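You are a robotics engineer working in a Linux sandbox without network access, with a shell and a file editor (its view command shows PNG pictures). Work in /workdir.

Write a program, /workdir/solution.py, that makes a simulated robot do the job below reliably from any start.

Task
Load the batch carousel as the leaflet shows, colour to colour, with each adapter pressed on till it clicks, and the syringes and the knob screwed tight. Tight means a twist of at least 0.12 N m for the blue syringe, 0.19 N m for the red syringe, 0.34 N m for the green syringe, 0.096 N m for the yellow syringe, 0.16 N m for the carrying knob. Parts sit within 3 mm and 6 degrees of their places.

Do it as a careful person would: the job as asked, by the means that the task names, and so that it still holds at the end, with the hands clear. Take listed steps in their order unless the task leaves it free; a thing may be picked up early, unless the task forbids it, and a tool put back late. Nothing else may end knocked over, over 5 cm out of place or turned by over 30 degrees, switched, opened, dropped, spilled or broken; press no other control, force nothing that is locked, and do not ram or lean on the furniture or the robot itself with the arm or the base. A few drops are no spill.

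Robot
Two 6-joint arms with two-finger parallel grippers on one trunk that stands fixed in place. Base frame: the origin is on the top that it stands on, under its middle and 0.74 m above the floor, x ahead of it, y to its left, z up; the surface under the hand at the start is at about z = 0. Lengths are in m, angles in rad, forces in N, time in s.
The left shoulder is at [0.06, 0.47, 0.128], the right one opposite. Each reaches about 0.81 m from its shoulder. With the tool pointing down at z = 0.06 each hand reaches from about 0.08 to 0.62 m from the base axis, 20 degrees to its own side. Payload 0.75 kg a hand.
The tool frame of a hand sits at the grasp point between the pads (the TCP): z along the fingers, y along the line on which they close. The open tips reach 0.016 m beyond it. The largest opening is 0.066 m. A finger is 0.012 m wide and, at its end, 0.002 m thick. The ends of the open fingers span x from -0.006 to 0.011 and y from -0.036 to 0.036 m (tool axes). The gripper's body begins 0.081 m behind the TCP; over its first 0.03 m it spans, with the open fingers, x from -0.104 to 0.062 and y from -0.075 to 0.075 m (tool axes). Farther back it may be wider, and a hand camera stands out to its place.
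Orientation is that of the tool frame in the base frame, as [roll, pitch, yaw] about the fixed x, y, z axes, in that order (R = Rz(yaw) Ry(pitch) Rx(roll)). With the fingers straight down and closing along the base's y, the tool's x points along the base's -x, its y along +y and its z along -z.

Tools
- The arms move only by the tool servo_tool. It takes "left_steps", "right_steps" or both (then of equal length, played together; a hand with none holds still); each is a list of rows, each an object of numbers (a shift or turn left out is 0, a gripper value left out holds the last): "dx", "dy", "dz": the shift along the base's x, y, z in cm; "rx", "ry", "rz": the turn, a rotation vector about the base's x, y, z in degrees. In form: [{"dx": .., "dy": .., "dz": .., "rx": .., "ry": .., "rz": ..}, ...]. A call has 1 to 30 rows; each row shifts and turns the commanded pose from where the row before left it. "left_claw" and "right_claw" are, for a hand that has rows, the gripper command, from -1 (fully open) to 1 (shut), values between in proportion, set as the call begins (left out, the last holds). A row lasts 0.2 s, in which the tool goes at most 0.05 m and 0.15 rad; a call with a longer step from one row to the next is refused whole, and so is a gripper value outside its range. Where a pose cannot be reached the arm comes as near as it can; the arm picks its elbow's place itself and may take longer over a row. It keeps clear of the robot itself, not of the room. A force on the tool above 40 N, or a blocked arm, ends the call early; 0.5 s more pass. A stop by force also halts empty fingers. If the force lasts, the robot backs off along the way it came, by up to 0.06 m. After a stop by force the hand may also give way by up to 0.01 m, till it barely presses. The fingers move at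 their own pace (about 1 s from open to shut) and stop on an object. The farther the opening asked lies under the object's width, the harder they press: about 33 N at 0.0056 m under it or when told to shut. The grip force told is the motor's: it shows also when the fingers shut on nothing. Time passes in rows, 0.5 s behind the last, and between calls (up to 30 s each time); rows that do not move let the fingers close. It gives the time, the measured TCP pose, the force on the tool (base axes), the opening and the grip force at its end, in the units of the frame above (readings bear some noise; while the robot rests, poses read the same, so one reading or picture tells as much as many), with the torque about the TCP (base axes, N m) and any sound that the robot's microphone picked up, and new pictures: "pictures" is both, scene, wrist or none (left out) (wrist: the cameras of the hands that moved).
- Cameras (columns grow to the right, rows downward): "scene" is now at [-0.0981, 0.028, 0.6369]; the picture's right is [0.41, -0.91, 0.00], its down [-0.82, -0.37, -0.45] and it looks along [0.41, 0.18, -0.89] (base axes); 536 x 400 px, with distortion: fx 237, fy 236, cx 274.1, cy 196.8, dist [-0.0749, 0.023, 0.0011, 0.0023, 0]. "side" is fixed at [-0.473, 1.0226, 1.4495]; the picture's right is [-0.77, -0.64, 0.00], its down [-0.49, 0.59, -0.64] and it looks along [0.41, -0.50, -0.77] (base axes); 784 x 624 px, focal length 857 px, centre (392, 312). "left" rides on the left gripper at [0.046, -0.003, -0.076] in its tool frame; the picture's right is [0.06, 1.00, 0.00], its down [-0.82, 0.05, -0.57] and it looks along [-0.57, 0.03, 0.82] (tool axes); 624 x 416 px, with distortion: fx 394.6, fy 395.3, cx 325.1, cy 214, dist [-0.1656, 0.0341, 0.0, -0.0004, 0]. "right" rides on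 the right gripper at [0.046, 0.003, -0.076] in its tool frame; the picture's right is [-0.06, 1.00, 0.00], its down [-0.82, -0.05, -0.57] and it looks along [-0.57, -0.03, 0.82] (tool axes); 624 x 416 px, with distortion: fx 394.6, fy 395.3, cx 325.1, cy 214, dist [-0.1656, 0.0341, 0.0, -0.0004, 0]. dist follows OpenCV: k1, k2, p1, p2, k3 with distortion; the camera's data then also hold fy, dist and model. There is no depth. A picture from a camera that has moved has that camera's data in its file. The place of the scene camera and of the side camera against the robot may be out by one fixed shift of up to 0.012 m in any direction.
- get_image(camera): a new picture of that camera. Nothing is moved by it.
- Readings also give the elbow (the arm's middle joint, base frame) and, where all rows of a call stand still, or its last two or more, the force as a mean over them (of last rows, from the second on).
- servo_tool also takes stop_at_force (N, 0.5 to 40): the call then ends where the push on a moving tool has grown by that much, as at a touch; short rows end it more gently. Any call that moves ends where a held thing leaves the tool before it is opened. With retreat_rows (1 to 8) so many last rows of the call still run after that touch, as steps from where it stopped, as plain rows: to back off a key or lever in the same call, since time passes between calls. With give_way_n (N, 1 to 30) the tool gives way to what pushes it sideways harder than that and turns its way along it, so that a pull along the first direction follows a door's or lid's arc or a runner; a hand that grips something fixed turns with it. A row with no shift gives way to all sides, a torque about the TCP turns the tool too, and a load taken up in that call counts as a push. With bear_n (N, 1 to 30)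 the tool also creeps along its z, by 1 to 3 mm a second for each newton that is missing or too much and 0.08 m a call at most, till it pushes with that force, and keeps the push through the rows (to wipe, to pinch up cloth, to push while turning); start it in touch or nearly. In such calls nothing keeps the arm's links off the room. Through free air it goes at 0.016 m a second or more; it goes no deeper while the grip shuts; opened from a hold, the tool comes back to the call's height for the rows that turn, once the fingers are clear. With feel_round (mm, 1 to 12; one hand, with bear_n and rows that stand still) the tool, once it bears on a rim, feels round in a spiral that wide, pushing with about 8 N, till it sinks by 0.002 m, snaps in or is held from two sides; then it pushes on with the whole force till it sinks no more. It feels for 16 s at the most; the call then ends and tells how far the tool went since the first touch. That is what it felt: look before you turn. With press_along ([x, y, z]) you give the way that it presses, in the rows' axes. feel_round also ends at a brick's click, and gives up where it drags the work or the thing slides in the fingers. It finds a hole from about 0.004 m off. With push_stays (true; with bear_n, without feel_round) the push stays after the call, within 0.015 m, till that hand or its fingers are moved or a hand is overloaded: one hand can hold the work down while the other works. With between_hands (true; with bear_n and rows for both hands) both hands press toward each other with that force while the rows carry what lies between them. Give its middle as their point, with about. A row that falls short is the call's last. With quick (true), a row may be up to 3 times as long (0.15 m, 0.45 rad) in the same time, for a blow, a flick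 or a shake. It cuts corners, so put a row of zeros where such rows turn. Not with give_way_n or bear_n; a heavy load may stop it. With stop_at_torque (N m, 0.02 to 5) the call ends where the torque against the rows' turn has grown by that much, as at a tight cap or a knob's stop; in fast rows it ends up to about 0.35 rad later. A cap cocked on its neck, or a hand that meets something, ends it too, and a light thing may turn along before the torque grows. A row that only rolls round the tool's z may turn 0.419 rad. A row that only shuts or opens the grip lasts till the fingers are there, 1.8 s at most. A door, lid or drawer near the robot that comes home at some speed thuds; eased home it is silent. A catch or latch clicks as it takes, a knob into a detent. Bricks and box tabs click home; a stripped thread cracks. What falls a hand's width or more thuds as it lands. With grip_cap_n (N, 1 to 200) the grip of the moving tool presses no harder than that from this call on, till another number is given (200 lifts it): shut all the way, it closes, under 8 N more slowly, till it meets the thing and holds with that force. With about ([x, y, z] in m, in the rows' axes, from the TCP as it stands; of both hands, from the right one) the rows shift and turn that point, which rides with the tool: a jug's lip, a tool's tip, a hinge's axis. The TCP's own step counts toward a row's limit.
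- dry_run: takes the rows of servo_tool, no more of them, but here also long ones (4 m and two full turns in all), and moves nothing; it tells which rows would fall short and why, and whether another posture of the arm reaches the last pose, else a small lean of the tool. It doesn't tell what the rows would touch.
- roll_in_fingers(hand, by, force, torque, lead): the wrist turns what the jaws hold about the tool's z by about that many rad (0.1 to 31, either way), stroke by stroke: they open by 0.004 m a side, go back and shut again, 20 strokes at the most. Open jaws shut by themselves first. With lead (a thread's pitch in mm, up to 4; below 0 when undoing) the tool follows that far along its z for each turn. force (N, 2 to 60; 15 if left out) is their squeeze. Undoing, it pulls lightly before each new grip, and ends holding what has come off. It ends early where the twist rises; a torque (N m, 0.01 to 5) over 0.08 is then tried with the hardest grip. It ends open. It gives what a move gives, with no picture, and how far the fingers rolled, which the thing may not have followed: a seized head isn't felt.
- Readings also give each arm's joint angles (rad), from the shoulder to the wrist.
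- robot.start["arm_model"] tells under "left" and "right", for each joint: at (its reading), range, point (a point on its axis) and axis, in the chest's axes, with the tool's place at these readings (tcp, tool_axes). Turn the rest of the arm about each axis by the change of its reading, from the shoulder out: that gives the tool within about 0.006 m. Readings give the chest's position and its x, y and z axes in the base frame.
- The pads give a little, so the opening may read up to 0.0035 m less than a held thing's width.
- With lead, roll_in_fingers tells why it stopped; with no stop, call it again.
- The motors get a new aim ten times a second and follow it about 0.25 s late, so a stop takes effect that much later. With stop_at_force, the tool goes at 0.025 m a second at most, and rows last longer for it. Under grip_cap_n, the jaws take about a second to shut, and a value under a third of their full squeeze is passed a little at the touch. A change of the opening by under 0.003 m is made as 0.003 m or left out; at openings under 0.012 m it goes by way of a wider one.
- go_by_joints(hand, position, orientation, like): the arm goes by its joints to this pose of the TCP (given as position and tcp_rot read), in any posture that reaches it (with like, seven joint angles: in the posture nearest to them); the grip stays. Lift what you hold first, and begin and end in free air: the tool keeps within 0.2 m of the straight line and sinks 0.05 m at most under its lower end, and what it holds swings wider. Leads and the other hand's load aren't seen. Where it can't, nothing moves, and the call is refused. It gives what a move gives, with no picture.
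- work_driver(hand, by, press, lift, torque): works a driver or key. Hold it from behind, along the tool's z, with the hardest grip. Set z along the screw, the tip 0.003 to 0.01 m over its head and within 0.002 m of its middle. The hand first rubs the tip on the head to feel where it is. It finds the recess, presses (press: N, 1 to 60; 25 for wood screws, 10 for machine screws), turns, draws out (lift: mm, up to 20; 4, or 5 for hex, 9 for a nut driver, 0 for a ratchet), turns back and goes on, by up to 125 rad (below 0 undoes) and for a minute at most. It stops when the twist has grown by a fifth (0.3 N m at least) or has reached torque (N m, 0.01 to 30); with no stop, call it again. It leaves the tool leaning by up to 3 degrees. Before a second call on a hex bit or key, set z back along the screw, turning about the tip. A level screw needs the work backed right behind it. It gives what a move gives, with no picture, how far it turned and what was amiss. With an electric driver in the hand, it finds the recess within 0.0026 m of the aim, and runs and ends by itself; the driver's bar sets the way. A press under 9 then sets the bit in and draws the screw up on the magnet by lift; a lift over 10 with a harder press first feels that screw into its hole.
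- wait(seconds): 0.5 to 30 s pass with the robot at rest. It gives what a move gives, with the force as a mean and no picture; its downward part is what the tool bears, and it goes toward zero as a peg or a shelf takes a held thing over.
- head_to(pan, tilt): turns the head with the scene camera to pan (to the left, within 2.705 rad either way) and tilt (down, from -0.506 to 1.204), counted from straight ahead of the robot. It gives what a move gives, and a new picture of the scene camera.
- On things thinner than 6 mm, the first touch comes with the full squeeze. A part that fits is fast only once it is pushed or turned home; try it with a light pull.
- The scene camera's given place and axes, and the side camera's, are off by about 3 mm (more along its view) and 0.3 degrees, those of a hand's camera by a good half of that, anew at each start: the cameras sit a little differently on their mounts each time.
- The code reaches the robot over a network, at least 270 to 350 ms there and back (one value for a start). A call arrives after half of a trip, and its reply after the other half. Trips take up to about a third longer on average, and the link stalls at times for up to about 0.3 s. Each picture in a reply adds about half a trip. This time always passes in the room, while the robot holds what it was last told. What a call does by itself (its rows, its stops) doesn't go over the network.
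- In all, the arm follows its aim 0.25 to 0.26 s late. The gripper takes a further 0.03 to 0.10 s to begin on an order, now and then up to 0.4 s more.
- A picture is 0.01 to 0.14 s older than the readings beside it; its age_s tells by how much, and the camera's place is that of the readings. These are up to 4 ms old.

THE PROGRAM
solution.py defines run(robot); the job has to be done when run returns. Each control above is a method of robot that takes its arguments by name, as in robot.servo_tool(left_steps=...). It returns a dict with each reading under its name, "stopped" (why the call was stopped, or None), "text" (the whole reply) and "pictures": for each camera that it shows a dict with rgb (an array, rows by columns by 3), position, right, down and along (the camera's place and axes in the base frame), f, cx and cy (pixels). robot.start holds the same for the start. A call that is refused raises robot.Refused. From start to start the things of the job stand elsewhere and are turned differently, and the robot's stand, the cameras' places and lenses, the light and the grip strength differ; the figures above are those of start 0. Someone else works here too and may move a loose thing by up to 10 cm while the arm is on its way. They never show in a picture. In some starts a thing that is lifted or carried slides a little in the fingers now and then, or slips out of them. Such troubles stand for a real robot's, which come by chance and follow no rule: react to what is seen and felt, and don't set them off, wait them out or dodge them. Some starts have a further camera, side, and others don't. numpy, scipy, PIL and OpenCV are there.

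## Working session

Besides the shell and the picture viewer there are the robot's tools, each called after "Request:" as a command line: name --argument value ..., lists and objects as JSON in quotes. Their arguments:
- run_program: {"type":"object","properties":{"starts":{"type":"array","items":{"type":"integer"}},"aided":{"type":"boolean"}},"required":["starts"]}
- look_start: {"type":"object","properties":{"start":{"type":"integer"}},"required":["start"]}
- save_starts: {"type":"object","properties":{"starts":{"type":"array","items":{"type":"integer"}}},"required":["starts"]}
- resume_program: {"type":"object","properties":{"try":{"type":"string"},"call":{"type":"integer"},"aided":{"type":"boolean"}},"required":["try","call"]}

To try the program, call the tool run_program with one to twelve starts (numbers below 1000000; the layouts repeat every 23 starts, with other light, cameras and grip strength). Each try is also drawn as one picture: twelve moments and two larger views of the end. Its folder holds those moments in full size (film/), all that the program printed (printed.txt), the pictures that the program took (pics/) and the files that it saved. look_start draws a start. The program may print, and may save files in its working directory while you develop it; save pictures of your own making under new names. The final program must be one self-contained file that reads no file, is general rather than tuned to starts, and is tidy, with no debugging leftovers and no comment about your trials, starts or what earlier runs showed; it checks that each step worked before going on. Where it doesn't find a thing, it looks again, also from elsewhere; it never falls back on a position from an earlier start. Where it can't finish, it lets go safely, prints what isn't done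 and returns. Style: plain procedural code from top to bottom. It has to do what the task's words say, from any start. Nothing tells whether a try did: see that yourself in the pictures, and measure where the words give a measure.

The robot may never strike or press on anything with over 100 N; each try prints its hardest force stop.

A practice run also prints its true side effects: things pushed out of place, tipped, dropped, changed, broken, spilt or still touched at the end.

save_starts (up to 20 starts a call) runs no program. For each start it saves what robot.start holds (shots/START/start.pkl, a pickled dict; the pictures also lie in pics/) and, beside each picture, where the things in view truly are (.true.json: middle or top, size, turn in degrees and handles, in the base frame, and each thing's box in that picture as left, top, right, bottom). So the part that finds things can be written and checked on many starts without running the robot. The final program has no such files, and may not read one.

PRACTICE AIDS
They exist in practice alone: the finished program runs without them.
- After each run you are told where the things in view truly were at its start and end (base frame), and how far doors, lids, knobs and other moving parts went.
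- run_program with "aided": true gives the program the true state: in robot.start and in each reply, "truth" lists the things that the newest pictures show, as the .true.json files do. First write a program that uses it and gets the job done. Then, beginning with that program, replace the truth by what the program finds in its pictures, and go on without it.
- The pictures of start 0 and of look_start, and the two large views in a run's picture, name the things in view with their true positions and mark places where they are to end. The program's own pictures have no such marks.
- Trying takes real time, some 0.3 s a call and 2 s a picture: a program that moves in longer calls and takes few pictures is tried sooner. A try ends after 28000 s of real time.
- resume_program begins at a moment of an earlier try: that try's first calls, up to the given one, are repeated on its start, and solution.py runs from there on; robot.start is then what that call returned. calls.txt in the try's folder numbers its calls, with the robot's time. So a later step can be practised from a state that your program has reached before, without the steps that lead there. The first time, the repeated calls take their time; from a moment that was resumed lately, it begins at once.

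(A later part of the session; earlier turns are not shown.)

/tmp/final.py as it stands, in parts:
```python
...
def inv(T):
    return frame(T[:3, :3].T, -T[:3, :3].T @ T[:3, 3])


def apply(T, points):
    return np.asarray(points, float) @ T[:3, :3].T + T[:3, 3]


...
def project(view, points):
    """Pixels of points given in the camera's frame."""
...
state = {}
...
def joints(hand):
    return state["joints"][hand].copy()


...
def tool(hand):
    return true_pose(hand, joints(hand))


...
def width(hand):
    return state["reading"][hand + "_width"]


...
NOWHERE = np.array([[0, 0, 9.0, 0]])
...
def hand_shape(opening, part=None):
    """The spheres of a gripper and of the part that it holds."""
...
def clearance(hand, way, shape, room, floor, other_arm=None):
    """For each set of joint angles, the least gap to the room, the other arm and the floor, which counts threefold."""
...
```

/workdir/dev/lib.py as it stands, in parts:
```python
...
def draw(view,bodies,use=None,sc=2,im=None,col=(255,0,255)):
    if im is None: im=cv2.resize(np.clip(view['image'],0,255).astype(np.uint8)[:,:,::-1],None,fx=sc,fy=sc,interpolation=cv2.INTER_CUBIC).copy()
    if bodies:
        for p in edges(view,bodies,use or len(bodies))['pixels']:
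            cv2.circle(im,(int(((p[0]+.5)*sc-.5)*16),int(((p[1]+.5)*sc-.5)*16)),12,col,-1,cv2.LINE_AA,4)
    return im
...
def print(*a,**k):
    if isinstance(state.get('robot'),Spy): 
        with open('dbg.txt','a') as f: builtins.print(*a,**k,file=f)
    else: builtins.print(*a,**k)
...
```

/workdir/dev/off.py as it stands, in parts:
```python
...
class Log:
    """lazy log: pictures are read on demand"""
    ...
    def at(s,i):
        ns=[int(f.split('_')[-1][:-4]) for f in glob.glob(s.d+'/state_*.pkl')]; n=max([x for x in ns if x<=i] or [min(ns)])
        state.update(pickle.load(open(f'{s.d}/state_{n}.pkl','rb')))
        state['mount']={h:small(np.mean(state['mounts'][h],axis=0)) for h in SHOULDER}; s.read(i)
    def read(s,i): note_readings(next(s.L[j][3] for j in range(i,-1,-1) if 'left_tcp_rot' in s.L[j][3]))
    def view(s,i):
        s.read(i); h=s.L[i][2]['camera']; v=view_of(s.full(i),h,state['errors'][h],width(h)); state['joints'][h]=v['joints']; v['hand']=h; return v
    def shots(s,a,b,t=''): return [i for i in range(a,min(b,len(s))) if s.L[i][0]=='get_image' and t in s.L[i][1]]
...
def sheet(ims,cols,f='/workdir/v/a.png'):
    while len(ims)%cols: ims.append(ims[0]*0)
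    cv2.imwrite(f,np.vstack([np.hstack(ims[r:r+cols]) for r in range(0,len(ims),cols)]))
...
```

Request:
run_program --starts '[71,73,75,78,79,82,84,86,89,90,91,80]'

```text
start 71: the program ran to its end; ended at 2839 s after 1200 calls; force stops 0; side effects: none; picture: runs/037_start71/film.png
truly, at the start (base frame, m): batch carousel middle [0.291, 0.214, 0.024], turned 0.0 degrees; blue vial cup middle [0.144, 0.292, 0.012], turned 76.0 degrees; blue vial middle [0.385, 0.446, 0.029], turned 59.0 degrees; red vial cup middle [0.208, 0.436, 0.012], turned 79.0 degrees; red vial middle [0.313, 0.481, 0.029], turned 42.0 degrees; green vial cup middle [0.157, 0.367, 0.012], turned 147.0 degrees; green vial middle [0.443, 0.152, 0.029], turned 117.0 degrees; yellow vial cup middle [0.137, 0.216, 0.012], turned -172.0 degrees; yellow vial middle [0.07, 0.227, 0.029], turned 56.0 degrees; blue vial adapter middle [0.39, -0.144, 0.015], turned 98.0 degrees; blue syringe middle [0.31, -0.085, 0.009], turned -36.0 degrees; red vial adapter middle [0.138, 0.146, 0.015], turned 116.0 degrees; red syringe middle [0.53, -0.135, 0.009], turned -81.0 degrees; green vial adapter middle [0.257, 0.005, 0.015], turned 168.0 degrees; green syringe middle [0.153, -0.063, 0.009], turned -14.0 degrees; yellow vial adapter middle [0.144, 0.054, 0.015], turned -111.0 degrees
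truly, at the end (base frame, m): batch carousel middle [0.291, 0.214, 0.024], turned -1.0 degrees; blue vial cup middle [0.244, 0.167, 0.03], turned 140.0 degrees; blue vial middle [0.244, 0.166, 0.052], turned 20.0 degrees; red vial cup middle [0.245, 0.26, 0.03], turned 21.0 degrees; red vial middle [0.245, 0.26, 0.052], turned -173.0 degrees; green vial cup middle [0.338, 0.26, 0.03], turned 67.0 degrees; green vial middle [0.339, 0.26, 0.052], turned 135.0 degrees; yellow vial cup middle [0.337, 0.166, 0.03], turned 23.0 degrees; yellow vial middle [0.336, 0.166, 0.052], turned -87.0 degrees; blue vial adapter middle [0.244, 0.166, 0.085], turned 163.0 degrees; blue syringe middle [0.244, 0.167, 0.142], turned 35.0 degrees; red vial adapter middle [0.245, 0.26, 0.085], turned -12.0 degrees; red syringe middle [0.244, 0.26, 0.142], turned 133.0 degrees; green vial adapter middle [0.338, 0.26, 0.085], turned -171.0 degrees; green syringe middle [0.338, 0.26, 0.142], turned -130.0 degrees; yellow vial adapter middle [0.336, 0.166, 0.085], turned 101.0 degrees
left over [] cpu 271 MB 200 troubles ['130 the knob has slid in the fingers', "668 the yellow syringe's thread did not catch", "681 the yellow syringe's thread did not catch", "701 the yellow syringe's thread did not catch"]

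start 73: the program ran to its end; ended at 2506 s after 1083 calls; force stops 0; side effects: none; picture: runs/037_start73/film.png
truly, at the start (base frame, m): batch carousel middle [0.204, 0.183, 0.024], turned -173.0 degrees; blue vial cup middle [0.258, 0.34, 0.012], turned 30.0 degrees; blue vial middle [0.352, 0.164, 0.029], turned -103.0 degrees; red vial cup middle [0.36, 0.268, 0.012], turned 161.0 degrees; red vial middle [0.227, 0.433, 0.029], turned 171.0 degrees; green vial cup middle [0.406, 0.435, 0.012], turned -37.0 degrees; green vial middle [0.471, 0.466, 0.029], turned -107.0 degrees; yellow vial cup middle [0.187, 0.345, 0.012], turned -7.0 degrees; yellow vial middle [0.351, 0.37, 0.029], turned -120.0 degrees; blue vial adapter middle [0.587, -0.091, 0.015], turned -73.0 degrees; blue syringe middle [0.432, 0.263, 0.009], turned 19.0 degrees; red vial adapter middle [0.352, 0.097, 0.015], turned -37.0 degrees; red syringe middle [0.303, -0.075, 0.009], turned -68.0 degrees; green vial adapter middle [0.141, -0.008, 0.015], turned 4.0 degrees; green syringe middle [0.417, 0.125, 0.012], turned -178.0 degrees; yellow vial adapter middle [0.355, -0.144, 0.015], turned 173.0 degrees
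truly, at the end (base frame, m): batch carousel middle [0.202, 0.184, 0.024], turned -175.0 degrees; blue vial cup middle [0.243, 0.235, 0.03], turned -77.0 degrees; blue vial middle [0.244, 0.235, 0.052], turned -34.0 degrees; red vial cup middle [0.252, 0.142, 0.03], turned -1.0 degrees; red vial middle [0.252, 0.142, 0.052], turned 68.0 degrees; green vial cup middle [0.16, 0.133, 0.03], turned -28.0 degrees; green vial middle [0.161, 0.132, 0.052], turned -141.0 degrees; yellow vial cup middle [0.151, 0.226, 0.03], turned -7.0 degrees; yellow vial middle [0.151, 0.225, 0.052], turned 53.0 degrees; blue vial adapter middle [0.244, 0.236, 0.085], turned 47.0 degrees; blue syringe middle [0.243, 0.236, 0.142], turned -122.0 degrees; red vial adapter middle [0.252, 0.142, 0.085], turned -101.0 degrees; red syringe middle [0.252, 0.143, 0.142], turned 174.0 degrees; green vial adapter middle [0.161, 0.133, 0.085], turned 56.0 degrees; green syringe middle [0.16, 0.134, 0.142], turned 43.0 degrees; yellow vial adapter middle [0.151, 0.226, 0.085], turned 68.0 degrees
left over [] cpu 188 MB 184 troubles []

start 75: the program ran to its end; ended at 2254 s after 983 calls; force stops 0; side effects: none; picture: runs/037_start75/film.png
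truly, at the start (base frame, m): batch carousel middle [0.29, 0.24, 0.024], turned -90.0 degrees; blue vial cup middle [0.34, 0.405, 0.012], turned 160.0 degrees; blue vial middle [0.425, 0.303, 0.029], turned -162.0 degrees; red vial cup middle [0.162, 0.095, 0.012], turned 49.0 degrees; red vial middle [0.483, 0.521, 0.029], turned 45.0 degrees; green vial cup middle [0.41, 0.504, 0.012], turned -99.0 degrees; green vial middle [0.249, 0.506, 0.029], turned 56.0 degrees; yellow vial cup middle [0.216, 0.441, 0.012], turned -11.0 degrees; yellow vial middle [0.446, 0.185, 0.029], turned 15.0 degrees; blue vial adapter middle [0.145, 0.264, 0.015], turned 99.0 degrees; blue syringe middle [0.51, -0.029, 0.009], turned 25.0 degrees; red vial adapter middle [0.251, -0.042, 0.015], turned -79.0 degrees; red syringe middle [0.163, -0.072, 0.009], turned -60.0 degrees; green vial adapter middle [0.304, 0.092, 0.015], turned 95.0 degrees; green syringe middle [0.337, -0.034, 0.009], turned -25.0 degrees; yellow vial adapter middle [0.207, 0.025, 0.015], turned -103.0 degrees
truly, at the end (base frame, m): batch carousel middle [0.29, 0.24, 0.024], turned -90.0 degrees; blue vial cup middle [0.244, 0.287, 0.03], turned 98.0 degrees; blue vial middle [0.244, 0.287, 0.052], turned 26.0 degrees; red vial cup middle [0.337, 0.286, 0.03], turned -8.0 degrees; red vial middle [0.337, 0.286, 0.052], turned 6.0 degrees; green vial cup middle [0.336, 0.192, 0.03], turned 70.0 degrees; green vial middle [0.336, 0.192, 0.052], turned -85.0 degrees; yellow vial cup middle [0.243, 0.193, 0.03], turned 19.0 degrees; yellow vial middle [0.243, 0.192, 0.052], turned 15.0 degrees; blue vial adapter middle [0.244, 0.287, 0.085], turned -25.0 degrees; blue syringe middle [0.243, 0.288, 0.142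], turned -45.0 degrees; red vial adapter middle [0.337, 0.286, 0.085], turned -31.0 degrees; red syringe middle [0.336, 0.287, 0.142], turned 53.0 degrees; green vial adapter middle [0.336, 0.192, 0.085], turned 29.0 degrees; green syringe middle [0.336, 0.192, 0.142], turned 177.0 degrees; yellow vial adapter middle [0.242, 0.192, 0.085], turned -70.0 degrees
left over [] cpu 162 MB 185 troubles []

start 78: the program ran to its end; ended at 2432 s after 1075 calls; force stops 0; side effects: none; picture: runs/037_start78/film.png
truly, at the start (base frame, m): batch carousel middle [0.29, 0.19, 0.024], turned -90.0 degrees; blue vial cup middle [0.21, 0.434, 0.012], turned -89.0 degrees; blue vial middle [0.404, 0.367, 0.029], turned 179.0 degrees; red vial cup middle [0.02, 0.317, 0.012], turned 154.0 degrees; red vial middle [0.515, 0.451, 0.029], turned 178.0 degrees; green vial cup middle [0.44, 0.302, 0.012], turned 55.0 degrees; green vial middle [0.32, 0.343, 0.029], turned 11.0 degrees; yellow vial cup middle [0.29, 0.47, 0.012], turned -78.0 degrees; yellow vial middle [0.256, 0.351, 0.029], turned 68.0 degrees; blue vial adapter middle [0.111, 0.252, 0.015], turned -75.0 degrees; blue syringe middle [0.159, -0.038, 0.009], turned -161.0 degrees; red vial adapter middle [0.434, 0.173, 0.015], turned -85.0 degrees; red syringe middle [0.492, -0.08, 0.009], turned -30.0 degrees; green vial adapter middle [0.327, 0.019, 0.015], turned 108.0 degrees; green syringe middle [0.466, 0.081, 0.012], turned -75.0 degrees; yellow vial adapter middle [0.15, 0.03, 0.015], turned -62.0 degrees
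truly, at the end (base frame, m): batch carousel middle [0.288, 0.19, 0.024], turned -91.0 degrees; blue vial cup middle [0.242, 0.238, 0.03], turned -116.0 degrees; blue vial middle [0.242, 0.238, 0.052], turned 7.0 degrees; red vial cup middle [0.336, 0.236, 0.03], turned 134.0 degrees; red vial middle [0.336, 0.235, 0.052], turned 61.0 degrees; green vial cup middle [0.333, 0.143, 0.03], turned 144.0 degrees; green vial middle [0.333, 0.142, 0.052], turned -97.0 degrees; yellow vial cup middle [0.241, 0.144, 0.03], turned -61.0 degrees; yellow vial middle [0.241, 0.143, 0.052], turned 43.0 degrees; blue vial adapter middle [0.242, 0.238, 0.085], turned 155.0 degrees; blue syringe middle [0.242, 0.238, 0.142], turned 129.0 degrees; red vial adapter middle [0.336, 0.235, 0.085], turned -13.0 degrees; red syringe middle [0.335, 0.236, 0.142], turned -121.0 degrees; green vial adapter middle [0.333, 0.142, 0.085], turned 42.0 degrees; green syringe middle [0.332, 0.143, 0.142], turned 174.0 degrees; yellow vial adapter middle [0.241, 0.144, 0.085], turned -32.0 degrees
left over [] cpu 204 MB 211 troubles ['101 the right hand does not see the knob in the left hand', '732 the right arm was stopped: stopped in row 9 (right hand): the held']

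start 79: the program ran to its end; ended at 2377 s after 1037 calls; force stops 0; side effects: none; picture: runs/037_start79/film.png
truly, at the start (base frame, m): batch carousel middle [0.357, 0.205, 0.024], turned -92.0 degrees; blue vial cup middle [0.5, 0.232, 0.012], turned -177.0 degrees; blue vial middle [0.243, 0.389, 0.029], turned 107.0 degrees; red vial cup middle [0.362, 0.383, 0.012], turned 17.0 degrees; red vial middle [0.493, 0.482, 0.029], turned 173.0 degrees; green vial cup middle [0.188, 0.453, 0.012], turned -110.0 degrees; green vial middle [0.156, 0.309, 0.029], turned 38.0 degrees; yellow vial cup middle [0.18, 0.19, 0.012], turned -16.0 degrees; yellow vial middle [0.481, 0.396, 0.029], turned 2.0 degrees; blue vial adapter middle [0.199, 0.061, 0.015], turned -36.0 degrees; blue syringe middle [0.338, -0.115, 0.009], turned 40.0 degrees; red vial adapter middle [0.146, 0.126, 0.015], turned 68.0 degrees; red syringe middle [0.457, -0.1, 0.016], turned -134.0 degrees; green vial adapter middle [0.259, -0.017, 0.015], turned 131.0 degrees; green syringe middle [0.59, -0.099, 0.009], turned 43.0 degrees; yellow vial adapter middle [0.256, -0.111, 0.015], turned -74.0 degrees
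truly, at the end (base frame, m): batch carousel middle [0.35, 0.206, 0.024], turned -95.0 degrees; blue vial cup middle [0.307, 0.257, 0.03], turned 173.0 degrees; blue vial middle [0.307, 0.257, 0.052], turned -103.0 degrees; red vial cup middle [0.4, 0.249, 0.03], turned -101.0 degrees; red vial middle [0.401, 0.249, 0.052], turned 140.0 degrees; green vial cup middle [0.392, 0.156, 0.03], turned -15.0 degrees; green vial middle [0.391, 0.156, 0.052], turned 156.0 degrees; yellow vial cup middle [0.299, 0.164, 0.03], turned 70.0 degrees; yellow vial middle [0.299, 0.163, 0.052], turned -62.0 degrees; blue vial adapter middle [0.307, 0.257, 0.085], turned -164.0 degrees; blue syringe middle [0.306, 0.257, 0.142], turned 143.0 degrees; red vial adapter middle [0.4, 0.249, 0.085], turned 110.0 degrees; red syringe middle [0.4, 0.25, 0.142], turned 60.0 degrees; green vial adapter middle [0.391, 0.156, 0.085], turned -110.0 degrees; green syringe middle [0.391, 0.157, 0.142], turned 99.0 degrees; yellow vial adapter middle [0.299, 0.163, 0.085], turned -52.0 degrees
left over [] cpu 171 MB 182 troubles []

start 82: the program ran to its end; ended at 1430 s after 579 calls; force stops 0; side effects: none; picture: runs/037_start82/film.png
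truly, at the start (base frame, m): batch carousel middle [0.33, 0.213, 0.024], turned -87.0 degrees; blue vial cup middle [0.482, 0.341, 0.012], turned -156.0 degrees; blue vial middle [0.578, 0.462, 0.029], turned 29.0 degrees; red vial cup middle [0.188, 0.37, 0.012], turned 128.0 degrees; red vial middle [0.402, 0.414, 0.029], turned 151.0 degrees; green vial cup middle [0.289, 0.392, 0.012], turned 63.0 degrees; green vial middle [0.468, 0.448, 0.029], turned -32.0 degrees; yellow vial cup middle [0.306, 0.468, 0.012], turned -84.0 degrees; yellow vial middle [0.117, 0.225, 0.029], turned 151.0 degrees; blue vial adapter middle [0.237, -0.007, 0.015], turned -52.0 degrees; blue syringe middle [0.136, 0.076, 0.009], turned -84.0 degrees; red vial adapter middle [0.57, -0.138, 0.015], turned -94.0 degrees; red syringe middle [0.482, 0.179, 0.009], turned 139.0 degrees; green vial adapter middle [0.14, -0.071, 0.015], turned 17.0 degrees; green syringe middle [0.362, -0.119, 0.009], turned 144.0 degrees; yellow vial adapter middle [0.387, 0.009, 0.015], turned -51.0 degrees
truly, at the end (base frame, m): batch carousel middle [0.318, 0.214, 0.024], turned -95.0 degrees; blue vial cup middle [0.276, 0.265, 0.03], turned 177.0 degrees; blue vial middle [0.578, 0.462, 0.029], turned 29.0 degrees; red vial cup middle [0.369, 0.256, 0.03], turned 34.0 degrees; red vial middle [0.369, 0.255, 0.052], turned 41.0 degrees; green vial cup middle [0.36, 0.163, 0.03], turned 171.0 degrees; green vial middle [0.36, 0.163, 0.052], turned 145.0 degrees; yellow vial cup middle [0.267, 0.172, 0.03], turned -79.0 degrees; yellow vial middle [0.267, 0.173, 0.052], turned -119.0 degrees; blue vial adapter middle [0.237, -0.007, 0.015], turned -52.0 degrees; blue syringe middle [0.136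, 0.076, 0.009], turned -84.0 degrees; red vial adapter middle [0.57, -0.138, 0.015], turned -94.0 degrees; red syringe middle [0.482, 0.179, 0.009], turned 139.0 degrees; green vial adapter middle [0.14, -0.071, 0.015], turned 17.0 degrees; green syringe middle [0.362, -0.119, 0.009], turned 144.0 degrees; yellow vial adapter middle [0.387, 0.009, 0.015], turned -51.0 degrees
lution.py", line 1995, in load_carousel
    do_step(step)
    ~~~~~~~^^^^^^
  File "solution.py", line 1959, in do_step
    recover()
    ~~~~~~~^^
  File "solution.py", line 1931, in recover
    attempt(get_clear, hand)
    ~~~~~~~^^^^^^^^^^^^^^^^^
  File "solution.py", line 2076, in attempt
    if len(state["troubles"])>state.get("most",16): raise KeyError("too many troubles")
                                                    ^^^^^^^^^^^^^^^^^^^^^^^^^^^^^^^^^^^
KeyError: 'too many troubles'

left over ['blue vial', 'yellow adapter', 'green adapter', 'red adapter', 'blue adapter', 'yellow syringe', 'green syringe', 'red syringe', 'blue syringe'] cpu 99 MB 201 troubles ['394 the left hand does not get to where it should be', '405 the blue vial is not seen in its place', '417 the left hand does not get to where it should be', '428 the blue vial is not seen in its place', '440 the left hand does not get to where it should be', '451 the blue vial is not seen in its place', '463 the left hand does not get to where it should be', '474 the blue vial is not seen in its place', '486 the left hand does not get to where it should be', '497 the blue vial is not seen in its place', '509 the left hand does not get to where it should be', '520 the blue vial is not seen in its place', '532 the left hand does not get to where it should be', '543 the blue vial is not seen in its place', '555 the left hand does not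 get to where it should be', '566 the blue vial is not seen in its place', '578 the left hand does not get to where it should be']

start 84: the program ran to its end; ended at 2401 s after 1053 calls; force stops 0; side effects: none; picture: runs/037_start84/film.png
truly, at the start (base frame, m): batch carousel middle [0.309, 0.209, 0.024], turned -94.0 degrees; blue vial cup middle [0.176, 0.388, 0.012], turned 155.0 degrees; blue vial middle [0.397, 0.381, 0.029], turned 59.0 degrees; red vial cup middle [0.553, 0.463, 0.012], turned -70.0 degrees; red vial middle [0.477, 0.285, 0.029], turned -34.0 degrees; green vial cup middle [0.389, 0.446, 0.012], turned -88.0 degrees; green vial middle [0.282, 0.38, 0.029], turned 171.0 degrees; yellow vial cup middle [0.308, 0.473, 0.012], turned 161.0 degrees; yellow vial middle [0.486, 0.222, 0.029], turned -53.0 degrees; blue vial adapter middle [0.414, -0.15, 0.015], turned 12.0 degrees; blue syringe middle [0.539, -0.193, 0.009], turned 111.0 degrees; red vial adapter middle [0.35, -0.153, 0.015], turned 159.0 degrees; red syringe middle [0.322, 0.047, 0.009], turned -46.0 degrees; green vial adapter middle [0.214, -0.003, 0.015], turned -49.0 degrees; green syringe middle [0.262, -0.079, 0.009], turned 129.0 degrees; yellow vial adapter middle [0.161, 0.134, 0.015], turned -169.0 degrees
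truly, at the end (base frame, m): batch carousel middle [0.309, 0.21, 0.024], turned -94.0 degrees; blue vial cup middle [0.265, 0.26, 0.03], turned 127.0 degrees; blue vial middle [0.265, 0.26, 0.052], turned -138.0 degrees; red vial cup middle [0.359, 0.253, 0.03], turned 170.0 degrees; red vial middle [0.36, 0.253, 0.052], turned -40.0 degrees; green vial cup middle [0.352, 0.161, 0.03], turned 35.0 degrees; green vial middle [0.352, 0.162, 0.052], turned -26.0 degrees; yellow vial cup middle [0.26, 0.167, 0.03], turned -174.0 degrees; yellow vial middle [0.26, 0.166, 0.052], turned -74.0 degrees; blue vial adapter middle [0.265, 0.26, 0.085], turned -97.0 degrees; blue syringe middle [0.265, 0.26, 0.142], turned 133.0 degrees; red vial adapter middle [0.359, 0.253, 0.085], turned -175.0 degrees; red syringe middle [0.359, 0.253, 0.142], turned 52.0 degrees; green vial adapter middle [0.352, 0.162, 0.085], turned 74.0 degrees; green syringe middle [0.352, 0.162, 0.142], turned 90.0 degrees; yellow vial adapter middle [0.26, 0.166, 0.085], turned -146.0 degrees
left over [] cpu 177 MB 185 troubles []

start 86: the program ran to its end; ended at 2218 s after 976 calls; force stops 0; side effects: none; picture: runs/037_start86/film.png
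truly, at the start (base frame, m): batch carousel middle [0.362, 0.224, 0.024], turned -1.0 degrees; blue vial cup middle [0.302, 0.377, 0.012], turned 177.0 degrees; blue vial middle [0.208, 0.292, 0.029], turned -136.0 degrees; red vial cup middle [0.311, 0.444, 0.012], turned -176.0 degrees; red vial middle [0.399, 0.378, 0.029], turned -111.0 degrees; green vial cup middle [0.107, 0.296, 0.012], turned 111.0 degrees; green vial middle [0.367, 0.479, 0.029], turned 105.0 degrees; yellow vial cup middle [0.193, 0.216, 0.012], turned -76.0 degrees; yellow vial middle [0.237, 0.366, 0.029], turned -150.0 degrees; blue vial adapter middle [0.579, -0.101, 0.015], turned 72.0 degrees; blue syringe middle [0.358, 0.036, 0.012], turned 123.0 degrees; red vial adapter middle [0.327, -0.076, 0.015], turned -158.0 degrees; red syringe middle [0.148, -0.041, 0.009], turned -47.0 degrees; green vial adapter middle [0.302, -0.002, 0.015], turned 68.0 degrees; green syringe middle [0.348, -0.033, 0.009], turned -81.0 degrees; yellow vial adapter middle [0.176, 0.098, 0.015], turned 169.0 degrees
truly, at the end (base frame, m): batch carousel middle [0.36, 0.224, 0.024], turned -2.0 degrees; blue vial cup middle [0.312, 0.178, 0.03], turned -123.0 degrees; blue vial middle [0.313, 0.178, 0.052], turned -125.0 degrees; red vial cup middle [0.315, 0.272, 0.03], turned 124.0 degrees; red vial middle [0.315, 0.271, 0.052], turned 58.0 degrees; green vial cup middle [0.408, 0.268, 0.03], turned 51.0 degrees; green vial middle [0.408, 0.267, 0.052], turned 67.0 degrees; yellow vial cup middle [0.405, 0.175, 0.03], turned 82.0 degrees; yellow vial middle [0.404, 0.175, 0.052], turned -59.0 degrees; blue vial adapter middle [0.313, 0.178, 0.085], turned 78.0 degrees; blue syringe middle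 [0.313, 0.179, 0.142], turned -143.0 degrees; red vial adapter middle [0.315, 0.271, 0.085], turned 76.0 degrees; red syringe middle [0.314, 0.271, 0.142], turned -34.0 degrees; green vial adapter middle [0.408, 0.267, 0.085], turned 79.0 degrees; green syringe middle [0.407, 0.267, 0.142], turned -126.0 degrees; yellow vial adapter middle [0.404, 0.175, 0.085], turned -55.0 degrees
left over [] cpu 171 MB 201 troubles ['773 the right hand did not get hold of the blue syringe']

start 89: the program ran to its end; ended at 2240 s after 954 calls; force stops 0; side effects: none; picture: runs/037_start89/film.png
truly, at the start (base frame, m): batch carousel middle [0.259, 0.149, 0.024], turned 1.0 degrees; blue vial cup middle [0.313, 0.376, 0.012], turned -143.0 degrees; blue vial middle [0.217, 0.32, 0.029], turned -177.0 degrees; red vial cup middle [0.241, 0.391, 0.012], turned 161.0 degrees; red vial middle [0.39, 0.43, 0.029], turned -46.0 degrees; green vial cup middle [0.273, 0.476, 0.012], turned -28.0 degrees; green vial middle [0.533, 0.487, 0.029], turned 74.0 degrees; yellow vial cup middle [0.442, 0.152, 0.012], turned 16.0 degrees; yellow vial middle [0.402, 0.285, 0.029], turned -43.0 degrees; blue vial adapter middle [0.38, -0.148, 0.015], turned 45.0 degrees; blue syringe middle [0.295, -0.132, 0.009], turned 78.0 degrees; red vial adapter middle [0.316, -0.108, 0.015], turned -86.0 degrees; red syringe middle [0.513, -0.126, 0.009], turned 133.0 degrees; green vial adapter middle [0.336, 0.004, 0.015], turned -56.0 degrees; green syringe middle [0.166, -0.108, 0.009], turned -143.0 degrees; yellow vial adapter middle [0.279, -0.012, 0.015], turned 13.0 degrees
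truly, at the end (base frame, m): batch carousel middle [0.256, 0.15, 0.024], turned -1.0 degrees; blue vial cup middle [0.209, 0.104, 0.03], turned -111.0 degrees; blue vial middle [0.209, 0.104, 0.052], turned -165.0 degrees; red vial cup middle [0.21, 0.197, 0.03], turned 137.0 degrees; red vial middle [0.21, 0.196, 0.052], turned 119.0 degrees; green vial cup middle [0.303, 0.196, 0.03], turned -161.0 degrees; green vial middle [0.303, 0.195, 0.052], turned 20.0 degrees; yellow vial cup middle [0.302, 0.102, 0.03], turned -85.0 degrees; yellow vial middle [0.302, 0.101, 0.052], turned -138.0 degrees; blue vial adapter middle [0.209, 0.104, 0.085], turned 127.0 degrees; blue syringe middle [0.209, 0.104, 0.142], turned 38.0 degrees; red vial adapter middle [0.209, 0.196, 0.085], turned -143.0 degrees; red syringe middle [0.209, 0.197, 0.142], turned 119.0 degrees; green vial adapter middle [0.303, 0.195, 0.085], turned -22.0 degrees; green syringe middle [0.302, 0.196, 0.142], turned -128.0 degrees; yellow vial adapter middle [0.302, 0.101, 0.085], turned -51.0 degrees
left over [] cpu 170 MB 196 troubles []

start 90: the program ran to its end; ended at 3268 s after 1353 calls; force stops 1, the hardest at 40 N; side effects: none; picture: runs/037_start90/film.png
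truly, at the start (base frame, m): batch carousel middle [0.241, 0.192, 0.024], turned -86.0 degrees; blue vial cup middle [0.374, 0.484, 0.012], turned 110.0 degrees; blue vial middle [0.305, 0.424, 0.029], turned 107.0 degrees; red vial cup middle [0.431, 0.237, 0.012], turned 0.0 degrees; red vial middle [0.575, 0.463, 0.029], turned 96.0 degrees; green vial cup middle [0.231, 0.359, 0.012], turned -83.0 degrees; green vial middle [0.437, 0.449, 0.029], turned 119.0 degrees; yellow vial cup middle [0.213, 0.447, 0.012], turned -152.0 degrees; yellow vial middle [0.435, 0.338, 0.029], turned -69.0 degrees; blue vial adapter middle [0.27, -0.016, 0.015], turned -169.0 degrees; blue syringe middle [0.276, -0.122, 0.009], turned -52.0 degrees; red vial adapter middle [0.338, 0.007, 0.015], turned -38.0 degrees; red syringe middle [0.499, -0.114, 0.013], turned -94.0 degrees; green vial adapter middle [0.276, 0.04, 0.015], turned 126.0 degrees; green syringe middle [0.099, 0.035, 0.009], turned -176.0 degrees; yellow vial adapter middle [0.439, 0.119, 0.015], turned -142.0 degrees
truly, at the end (base frame, m): batch carousel middle [0.241, 0.192, 0.024], turned -86.0 degrees; blue vial cup middle [0.191, 0.235, 0.03], turned 58.0 degrees; blue vial middle [0.191, 0.234, 0.052], turned -72.0 degrees; red vial cup middle [0.284, 0.241, 0.03], turned -95.0 degrees; red vial middle [0.285, 0.241, 0.052], turned -68.0 degrees; green vial cup middle [0.291, 0.149, 0.03], turned 121.0 degrees; green vial middle [0.291, 0.149, 0.052], turned -26.0 degrees; yellow vial cup middle [0.197, 0.141, 0.03], turned -116.0 degrees; yellow vial middle [0.198, 0.14, 0.052], turned 54.0 degrees; blue vial adapter middle [0.191, 0.234, 0.085], turned 47.0 degrees; blue syringe middle [0.191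, 0.235, 0.142], turned 130.0 degrees; red vial adapter middle [0.285, 0.241, 0.085], turned 20.0 degrees; red syringe middle [0.284, 0.242, 0.142], turned 53.0 degrees; green vial adapter middle [0.291, 0.149, 0.086], turned 40.0 degrees; green syringe middle [0.291, 0.15, 0.142], turned 168.0 degrees; yellow vial adapter middle [0.198, 0.141, 0.085], turned -127.0 degrees
left over [] cpu 260 MB 189 troubles ['361 the left arm was stopped: stopped in row 5 (left hand): the force ', '400 the red vial is not seen in its place', '444 the red vial could not be approached', '451 the red vial is not seen in its place', '495 the red vial could not be approached', '502 the red vial is not seen in its place', '546 the red vial could not be approached', '553 the red vial is not seen in its place', '597 the red vial could not be approached', '604 the red vial is not seen in its place', '648 the red vial could not be approached', '655 the red vial is not seen in its place', '701 the left arm was stopped: stopped in row 6 (left hand): the arm wa', '712 the red vial is not seen in its place', '732 the red vial has moved', '742 the red vial is not seen in its place']

start 91: the program ran to its end; ended at 2782 s after 1191 calls; force stops 0; side effects: none; picture: runs/037_start91/film.png
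truly, at the start (base frame, m): batch carousel middle [0.29, 0.19, 0.024], turned -90.0 degrees; blue vial cup middle [0.034, 0.333, 0.012], turned 79.0 degrees; blue vial middle [0.215, 0.409, 0.029], turned -115.0 degrees; red vial cup middle [0.196, 0.34, 0.012], turned -83.0 degrees; red vial middle [0.105, 0.25, 0.029], turned 108.0 degrees; green vial cup middle [0.398, 0.44, 0.012], turned 164.0 degrees; green vial middle [0.399, 0.359, 0.029], turned 78.0 degrees; yellow vial cup middle [0.294, 0.477, 0.012], turned 105.0 degrees; yellow vial middle [0.443, 0.131, 0.029], turned 19.0 degrees; blue vial adapter middle [0.083, 0.028, 0.015], turned 37.0 degrees; blue syringe middle [0.382, -0.062, 0.011], turned 163.0 degrees; red vial adapter middle [0.106, -0.071, 0.015], turned 135.0 degrees; red syringe middle [0.395, -0.108, 0.013], turned 158.0 degrees; green vial adapter middle [0.179, 0.003, 0.015], turned -11.0 degrees; green syringe middle [0.444, 0.224, 0.009], turned 156.0 degrees; yellow vial adapter middle [0.146, 0.061, 0.015], turned -136.0 degrees
truly, at the end (base frame, m): batch carousel middle [0.29, 0.19, 0.024], turned -90.0 degrees; blue vial cup middle [0.243, 0.236, 0.03], turned 139.0 degrees; blue vial middle [0.243, 0.236, 0.052], turned 45.0 degrees; red vial cup middle [0.337, 0.236, 0.03], turned -151.0 degrees; red vial middle [0.338, 0.236, 0.052], turned 159.0 degrees; green vial cup middle [0.337, 0.143, 0.03], turned -114.0 degrees; green vial middle [0.337, 0.142, 0.052], turned -22.0 degrees; yellow vial cup middle [0.242, 0.143, 0.03], turned 120.0 degrees; yellow vial middle [0.243, 0.143, 0.052], turned -2.0 degrees; blue vial adapter middle [0.243, 0.236, 0.085], turned -163.0 degrees; blue syringe middle [0.242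, 0.237, 0.142], turned 130.0 degrees; red vial adapter middle [0.338, 0.236, 0.085], turned -147.0 degrees; red syringe middle [0.337, 0.237, 0.142], turned 60.0 degrees; green vial adapter middle [0.337, 0.142, 0.085], turned -81.0 degrees; green syringe middle [0.336, 0.142, 0.142], turned 174.0 degrees; yellow vial adapter middle [0.243, 0.143, 0.085], turned -104.0 degrees
left over [] cpu 224 MB 183 troubles ['119 the knob has slid in the fingers', '980 the red syringe has slid in the fingers']

start 80: the program ran to its end; ended at 2288 s after 1009 calls; force stops 0; side effects: none; picture: runs/037_start80/film.png
truly, at the start (base frame, m): batch carousel middle [0.278, 0.189, 0.024], turned 90.0 degrees; blue vial cup middle [0.413, 0.352, 0.012], turned 24.0 degrees; blue vial middle [0.453, 0.457, 0.029], turned -26.0 degrees; red vial cup middle [0.275, 0.019, 0.012], turned -52.0 degrees; red vial middle [0.233, 0.368, 0.029], turned 131.0 degrees; green vial cup middle [0.114, 0.308, 0.012], turned 56.0 degrees; green vial middle [0.316, 0.376, 0.029], turned 87.0 degrees; yellow vial cup middle [0.215, 0.445, 0.012], turned 40.0 degrees; yellow vial middle [0.049, 0.262, 0.029], turned 19.0 degrees; blue vial adapter middle [0.157, -0.129, 0.015], turned -9.0 degrees; blue syringe middle [0.171, -0.003, 0.009], turned 30.0 degrees; red vial adapter middle [0.229, -0.122, 0.015], turned -39.0 degrees; red syringe middle [0.438, 0.182, 0.009], turned -144.0 degrees; green vial adapter middle [0.347, -0.096, 0.015], turned 34.0 degrees; green syringe middle [0.099, 0.138, 0.009], turned 81.0 degrees; yellow vial adapter middle [0.309, 0.326, 0.015], turned -20.0 degrees
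truly, at the end (base frame, m): batch carousel middle [0.277, 0.189, 0.024], turned 89.0 degrees; blue vial cup middle [0.324, 0.143, 0.03], turned -123.0 degrees; blue vial middle [0.324, 0.142, 0.052], turned 118.0 degrees; red vial cup middle [0.23, 0.144, 0.03], turned 22.0 degrees; red vial middle [0.23, 0.144, 0.052], turned 108.0 degrees; green vial cup middle [0.23, 0.237, 0.03], turned 60.0 degrees; green vial middle [0.23, 0.237, 0.052], turned -127.0 degrees; yellow vial cup middle [0.324, 0.236, 0.03], turned -84.0 degrees; yellow vial middle [0.325, 0.236, 0.052], turned 103.0 degrees; blue vial adapter middle [0.324, 0.143, 0.085], turned -45.0 degrees; blue syringe middle [0.323, 0.143, 0.142], turned 171.0 degrees; red vial adapter middle [0.23, 0.144, 0.085], turned -35.0 degrees; red syringe middle [0.23, 0.145, 0.142], turned -151.0 degrees; green vial adapter middle [0.23, 0.237, 0.085], turned -156.0 degrees; green syringe middle [0.229, 0.238, 0.142], turned 128.0 degrees; yellow vial adapter middle [0.325, 0.236, 0.085], turned 3.0 degrees
left over [] cpu 209 MB 199 troubles []
```

```bash
cd /workdir/runs; awk '/^blue vial/{f=1} f' 037_start82/dbg.txt | cut -c1-130 | head -24; echo; awk '/^red vial/{f=1} f' 037_start90/dbg.txt | cut -c1-150 | head -42
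```

```text
blue vial 381 969
   detour left 4 0.33 [38. 14.]
   see blue vial [-0.9  0.1  1.3] 21.3 0.0 0.91 105
   pick left cost 0.11 slant 0.0 open 44 385
   errs [7.8 6.6 6.2 6.3 6.3 6.4 6.8]
the left hand does not get to where it should be
blue vial 397 1008
   detour left 3 0.1 [  4. 148.]
   carousel [ 0.7  0.3 -0.1] [0.94] 284
   seated blue vial [-0.1  0.2 -0.1 -0.  -0.  -0. ] 0.28 0.28 72 0.0
   carousel [-0.2 -0.3  0.1] [0.89] 384
   seated blue vial [ -2.  -16.5  -1.4 -15.9  -1.   -0. ] 0.09 0.37 90 0.0
   carousel [ 0.   0.1 -0.1] [0.93] 294
   seated blue vial [ 15.3  -6.1  -3.5  -5.  -13.    0. ] 0.14 0.34 92 0.1
the blue vial is not seen in its place
   detour left 3 0.13 [147.  15.]
   see blue vial [-0.   0.   0.1] 21.4 0.0 0.91 105
   pick left cost 0.11 slant 0.0 open 44 408
   errs [6.3 6.5 6.9 7.4 6.4 6.8 6.5]
the left hand does not get to where it should be
blue vial 420 1061
   detour left 3 0.1 [  5. 148.]
   carousel [0.2 0.3 0. ] [0.94] 277
   seated blue vial [-0.   0.2 -0.1 -0.1 -0.   0. ] 0.28 0.24 71 0.0

red vial 358 919
   detour left 4 0.44 [39. 38.]
the left arm was stopped: stopped in row 5 (left hand): the force on the tool passed its limit at 40 N (the readings are from after the stop); the com
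blue vial 362 931
   see blue vial [0. 0. 0.] 20.0 0.0 0.0 73
   carousel [ 1.1 -1.1 -1.3] [0.77] 87
   seated blue vial [ 0.  0.  0.  0. -0. -0.] 0.0 0.0 0 0.0
   carousel [ 1.1 -1.  -1.5] [0.76] 74
   seated blue vial [ 0.  0.  0.  0. -0. -0.] 0.0 0.0 0 0.0
   carousel [ 0.  0. -0.] [0.0, 0.0] 0
   seated blue vial [ 0.  0.  0.  0. -0. -0.] 0.0 0.0 0 0.0
   found blue vial [334. 379.  20.] 0.0 0.82
   see blue vial [-0.3  1.1  0.8] 20.8 0.0 1.0 104
   pick left cost 0.04 slant 0.0 open 44 374
   see blue vial [0.1 0.3 0.4] 21.2 0.0 0.99 148
   held [ 0.  -0.6 -0.3  0.3 -0.2 -0. ] 1.0 1.0 146 width 0.0285 383
   held [ 0.3 -0.1 -0.   0.1 -0.2 -0. ] 0.96 0.96 158 width 0.0285 385
   carousel [0.  0.3 0. ] [0.97] 260
   host [ 0. -0.  0.] 0.0 0
   entered [-0.8 -0.7 13.8] [-1.1, 1.4, -3.0] (0, 0)
   lowered [0.7 0.4 0.4] 0.4 [0.3, 1.1, 5.8]  389
   held [ 0.3  0.  -0.4  0.1 -0.3 -0. ] 0.95 0.95 82 width 0.0285 390
   carousel [-0.  -0.3 -0.1] [0.95] 397
   seated blue vial [ 1.6  0.8 -0.2  0.6 -0.5 -0. ] 1.0 1.0 87 0.0
red vial 394 997
   carousel [0.6 0.1 0. ] [0.89] 244
   seated red vial [  5.8  -0.2 -22.    0.2  -8.2  -0. ] 0.26 0.79 78 0.0
   carousel [ 0.4 -0.5 -0.1] [0.94] 317
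   seated red vial [ -6.5 -15.6  -0.6 -15.2   3.6   0. ] 0.11 0.38 89 0.15
   carousel [-0.6  0.1  0.1] [1.0] 205
   seated red vial [ 0.5 -0.2 -0.3  0.1  0.2 -0. ] 0.13 0.14 60 0.0
the red vial is not seen in its place
   detour left 3 0.12 [151.  32.]
   see red vial [-0.5  0.9  2.9] 23.7 7.0 0.37 119
   carousel [0.2 0.3 0. ] [0.92] 254
   seated red vial [  5.2   0.3 -26.    1.2  -7.4   0. ] 0.18 0.8 95 0.0
   found red vial [283. 239.  17.] 8.0 0
   see red vial [-3.7 -3.8  0.7] 17.5 7.0 0.29 77
   carousel [-0.3 -0.   0.1] [0.77] 309
   seated red vial [  4.5   4.  -23.2   6.9  -5.4   0. ] 0.2 0.76 79 0.0
   found red vial [285. 240.  20.] 9.0 0
   see red vial [-0.5 -0.7 -0.5] 19.1 8.0 0.37 89
```

View /workdir/runs/037_start90/film.png

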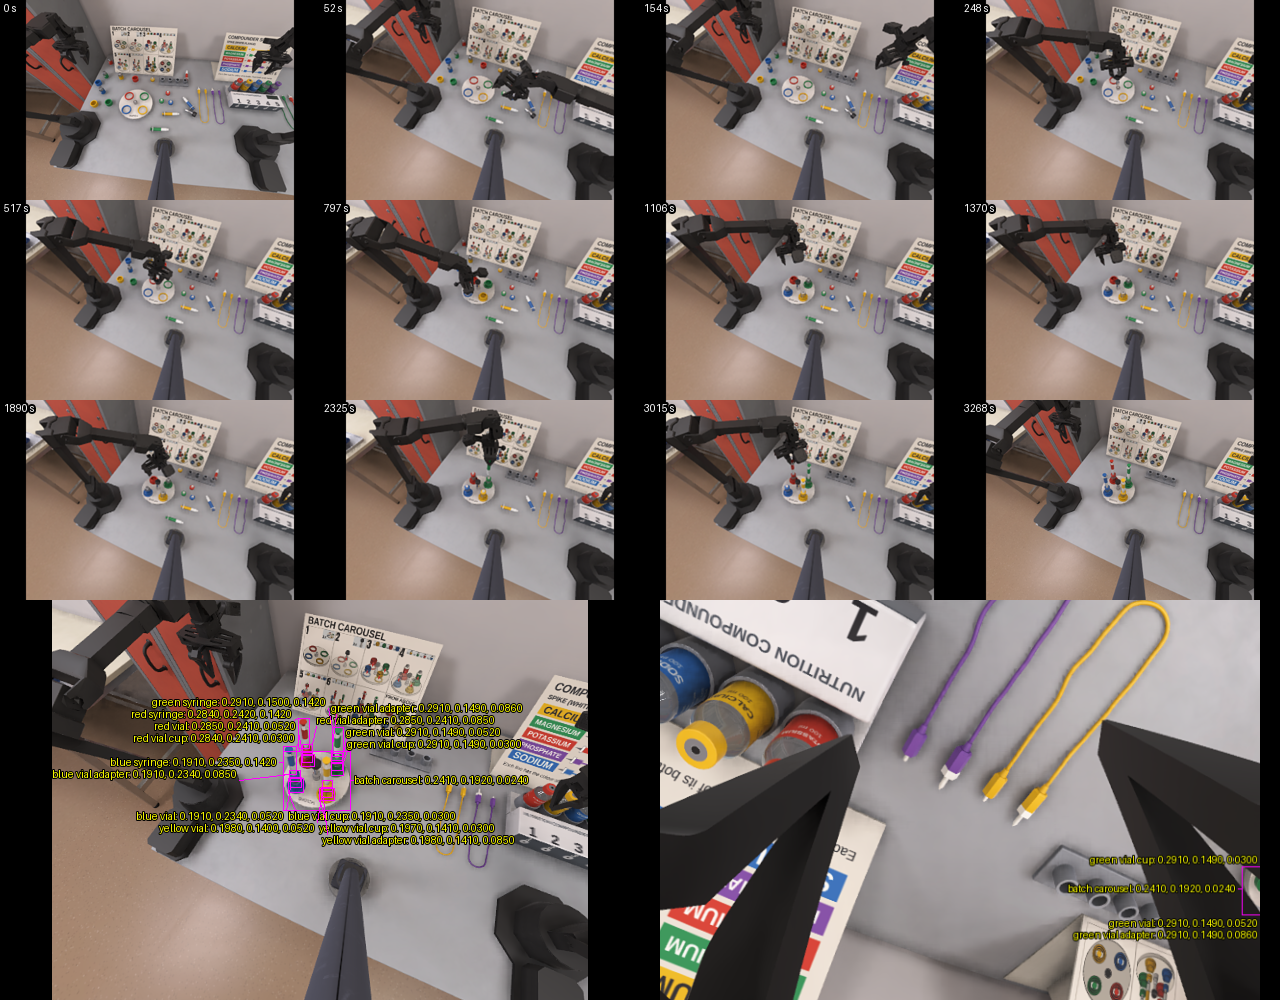

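```bash
cd /workdir/dev; cat > v11.py <<'E'
from off import *
for s,I in ((90,[359,360,361,362,699,700,701]),(82,range(383,395))):
    L=Log(f'037_start{s}'); L.at(I[0])
    U=state['upright']; print(s,'upright',len(U)); 
    for i in I:
        r=L[i][3]
        if 'left_position' not in r: continue
        L.read(i); T=tool('left'); g=clearance('left',[joints('left')],hand_shape(width('left')),cKDTree(U),-1,NOWHERE)
        print(i,(T[:3,3]*1000).round(),'x',T[:3,0].round(1),'z',T[:3,2].round(1),r['left_contact_force'],joints('left').round(2),'gap',(g*1000).round(),(r['stopped'] or '')[:50], 'reach' in r['text'])
    B=U[(U[:,1]>0)&(U[:,0]>0.4)]
    for z in (0.01,0.1,0.2):
        b=B[abs(B[:,2]-z)<0.006]; print('  z',z,b[b[:,1].argmax()].round(3),b[b[:,1].argmin()].round(3))
    print('top',B[:,2].max())
ims=[]
L=Log('037_start82'); L.at(384)
for i in L.shots(382,386): v=L.view(i); im=draw(v,[],sc=1); P=project(v,apply(inv(v['pose']),state['upright'])); [cv2.circle(im,tuple(p.astype(int).tolist()),1,(255,0,255),-1) for p,q in zip(P,apply(inv(v['pose']),state['upright'])) if q[2]>0.02 and abs(p).max()<1000]; ims.append(im)
L=Log('037_start90'); L.at(394)
for i in L.shots(20,66,'survey')[5:8]: v=L.view(i); im=draw(v,[],sc=1); P=project(v,apply(inv(v['pose']),state['upright'])); [cv2.circle(im,tuple(p.astype(int).tolist()),1,(255,0,255),-1) for p,q in zip(P,apply(inv(v['pose']),state['upright'])) if q[2]>0.02 and abs(p).max()<1000]; ims.append(im)
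sheet(ims,2)
E
python3 v11.py
```

```text
90 upright 2125
359 [288. 182. 206.] x [-0.6 -0.8  0. ] z [-0. -0. -1.] [0.9, -0.7, -1.1] [-0.89  0.03  1.61 -0.02  1.49 -1.79] gap [193.]  False
360 [526. 433. 224.] x [ 0.3 -0.9  0.3] z [ 0.1 -0.2 -1. ] [7.2, 0.7, 3.6] [ 0.02  0.29  1.23 -0.23  1.5  -1.91] gap [47.]  False
361 [544. 438. 171.] x [ 0.4 -0.9  0.3] z [ 0.1 -0.2 -1. ] [2.6, 0.5, -3.1] [ 0.03  0.37  1.28 -0.24  1.39 -1.91] gap [37.] stopped in row 5 (left hand): the force on the too False
362 [544. 438. 172.] x [ 0.4 -0.9  0.3] z [ 0.1 -0.2 -1. ] [3.9, 0.8, -4.3] [ 0.03  0.37  1.28 -0.24  1.38 -1.91] gap [37.]  False
699 [567. 462.  64.] x [ 0.7 -0.7  0.3] z [ 0.2 -0.2 -1. ] [4.2, -20.3, 10.5] [ 0.06  0.48  1.46 -0.25  1.02 -2.22] gap [14.]  False
700 [566. 461.  64.] x [ 0.7 -0.7  0.3] z [ 0.2 -0.2 -1. ] [-2.4, -21.0, 8.2] [ 0.06  0.48  1.46 -0.25  1.02 -2.21] gap [14.]  False
701 [566. 460.  63.] x [ 0.7 -0.7  0.3] z [ 0.2 -0.2 -1. ] [-5.4, -1.2, -2.3] [ 0.06  0.48  1.47 -0.25  1.03 -2.21] gap [13.] stopped in row 6 (left hand): the arm was blocked  False
  z 0.01 [0.48 0.41 0.01] [0.49 0.01 0.01]
  z 0.1 [0.54 0.41 0.1 ] [0.54 0.01 0.1 ]
  z 0.2 [0.59 0.41 0.19] [0.6  0.01 0.2 ]
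top 0.2568677674585321
82 upright 2072
383 [528. 427. 170.] x [-0.3 -0.9  0. ] z [-0.  0. -1.] [-2.6, 0.4, -1.4] [-0.09  0.4   1.21  0.04  1.55 -1.3 ] gap [54.]  False
384 [580. 447. 106.] x [-0.3 -1.   0. ] z [ 0. -0. -1.] [-8.3, -1.1, -2.4] [-0.04  0.62  1.06  0.04  1.47 -1.31] gap [8.]  False
386 [580. 447. 106.] x [-0.3 -1.   0. ] z [-0. -0. -1.] [-9.8, -1.6, -3.5] [-0.04  0.62  1.06  0.04  1.48 -1.31] gap [9.]  False
387 [577. 448.  90.] x [-0.3 -1.  -0. ] z [-0.  0. -1.] [-12.0, -2.0, -3.2] [-0.04  0.62  1.12  0.05  1.42 -1.29] gap [6.]  False
388 [581. 447.  67.] x [-0.3 -1.   0. ] z [ 0. -0. -1.] [2.9, -4.0, 3.1] [-0.04  0.64  1.16  0.04  1.34 -1.31] gap [3.]  False
389 [578. 448.  63.] x [-0.3 -1.   0. ] z [ 0. -0. -1.] [-5.5, -6.4, 3.1] [-0.04  0.64  1.17  0.04  1.34 -1.3 ] gap [3.]  False
390 [579. 448.  63.] x [-0.3 -1.  -0. ] z [-0.  0. -1.] [-13.0, -6.9, 1.5] [-0.04  0.65  1.16  0.04  1.35 -1.31] gap [3.]  False
391 [579. 448.  63.] x [-0.3 -1.   0. ] z [-0. -0. -1.] [1.1, -8.2, 3.2] [-0.04  0.65  1.16  0.04  1.35 -1.3 ] gap [3.]  False
392 [580. 448.  62.] x [-0.3 -1.  -0. ] z [-0.  0. -1.] [2.4, -8.8, 3.0] [-0.04  0.65  1.16  0.04  1.35 -1.31] gap [3.]  False
393 [579. 448.  62.] x [-0.3 -1.   0. ] z [-0. -0. -1.] [-6.0, -9.1, 2.2] [-0.04  0.65  1.16  0.04  1.35 -1.3 ] gap [3.]  False
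394 [580. 447.  61.] x [-0.3 -1.   0. ] z [ 0. -0. -1.] [2.4, -10.2, 1.2] [-0.04  0.65  1.16  0.04  1.34 -1.3 ] gap [3.]  False
  z 0.01 [0.54 0.39 0.01] [0.54 0.   0.01]
  z 0.1 [0.59 0.39 0.1 ] [0.59 0.   0.1 ]
  z 0.2 [0.64 0.39 0.19] [0.65 0.   0.2 ]
top 0.24993060781942195
```

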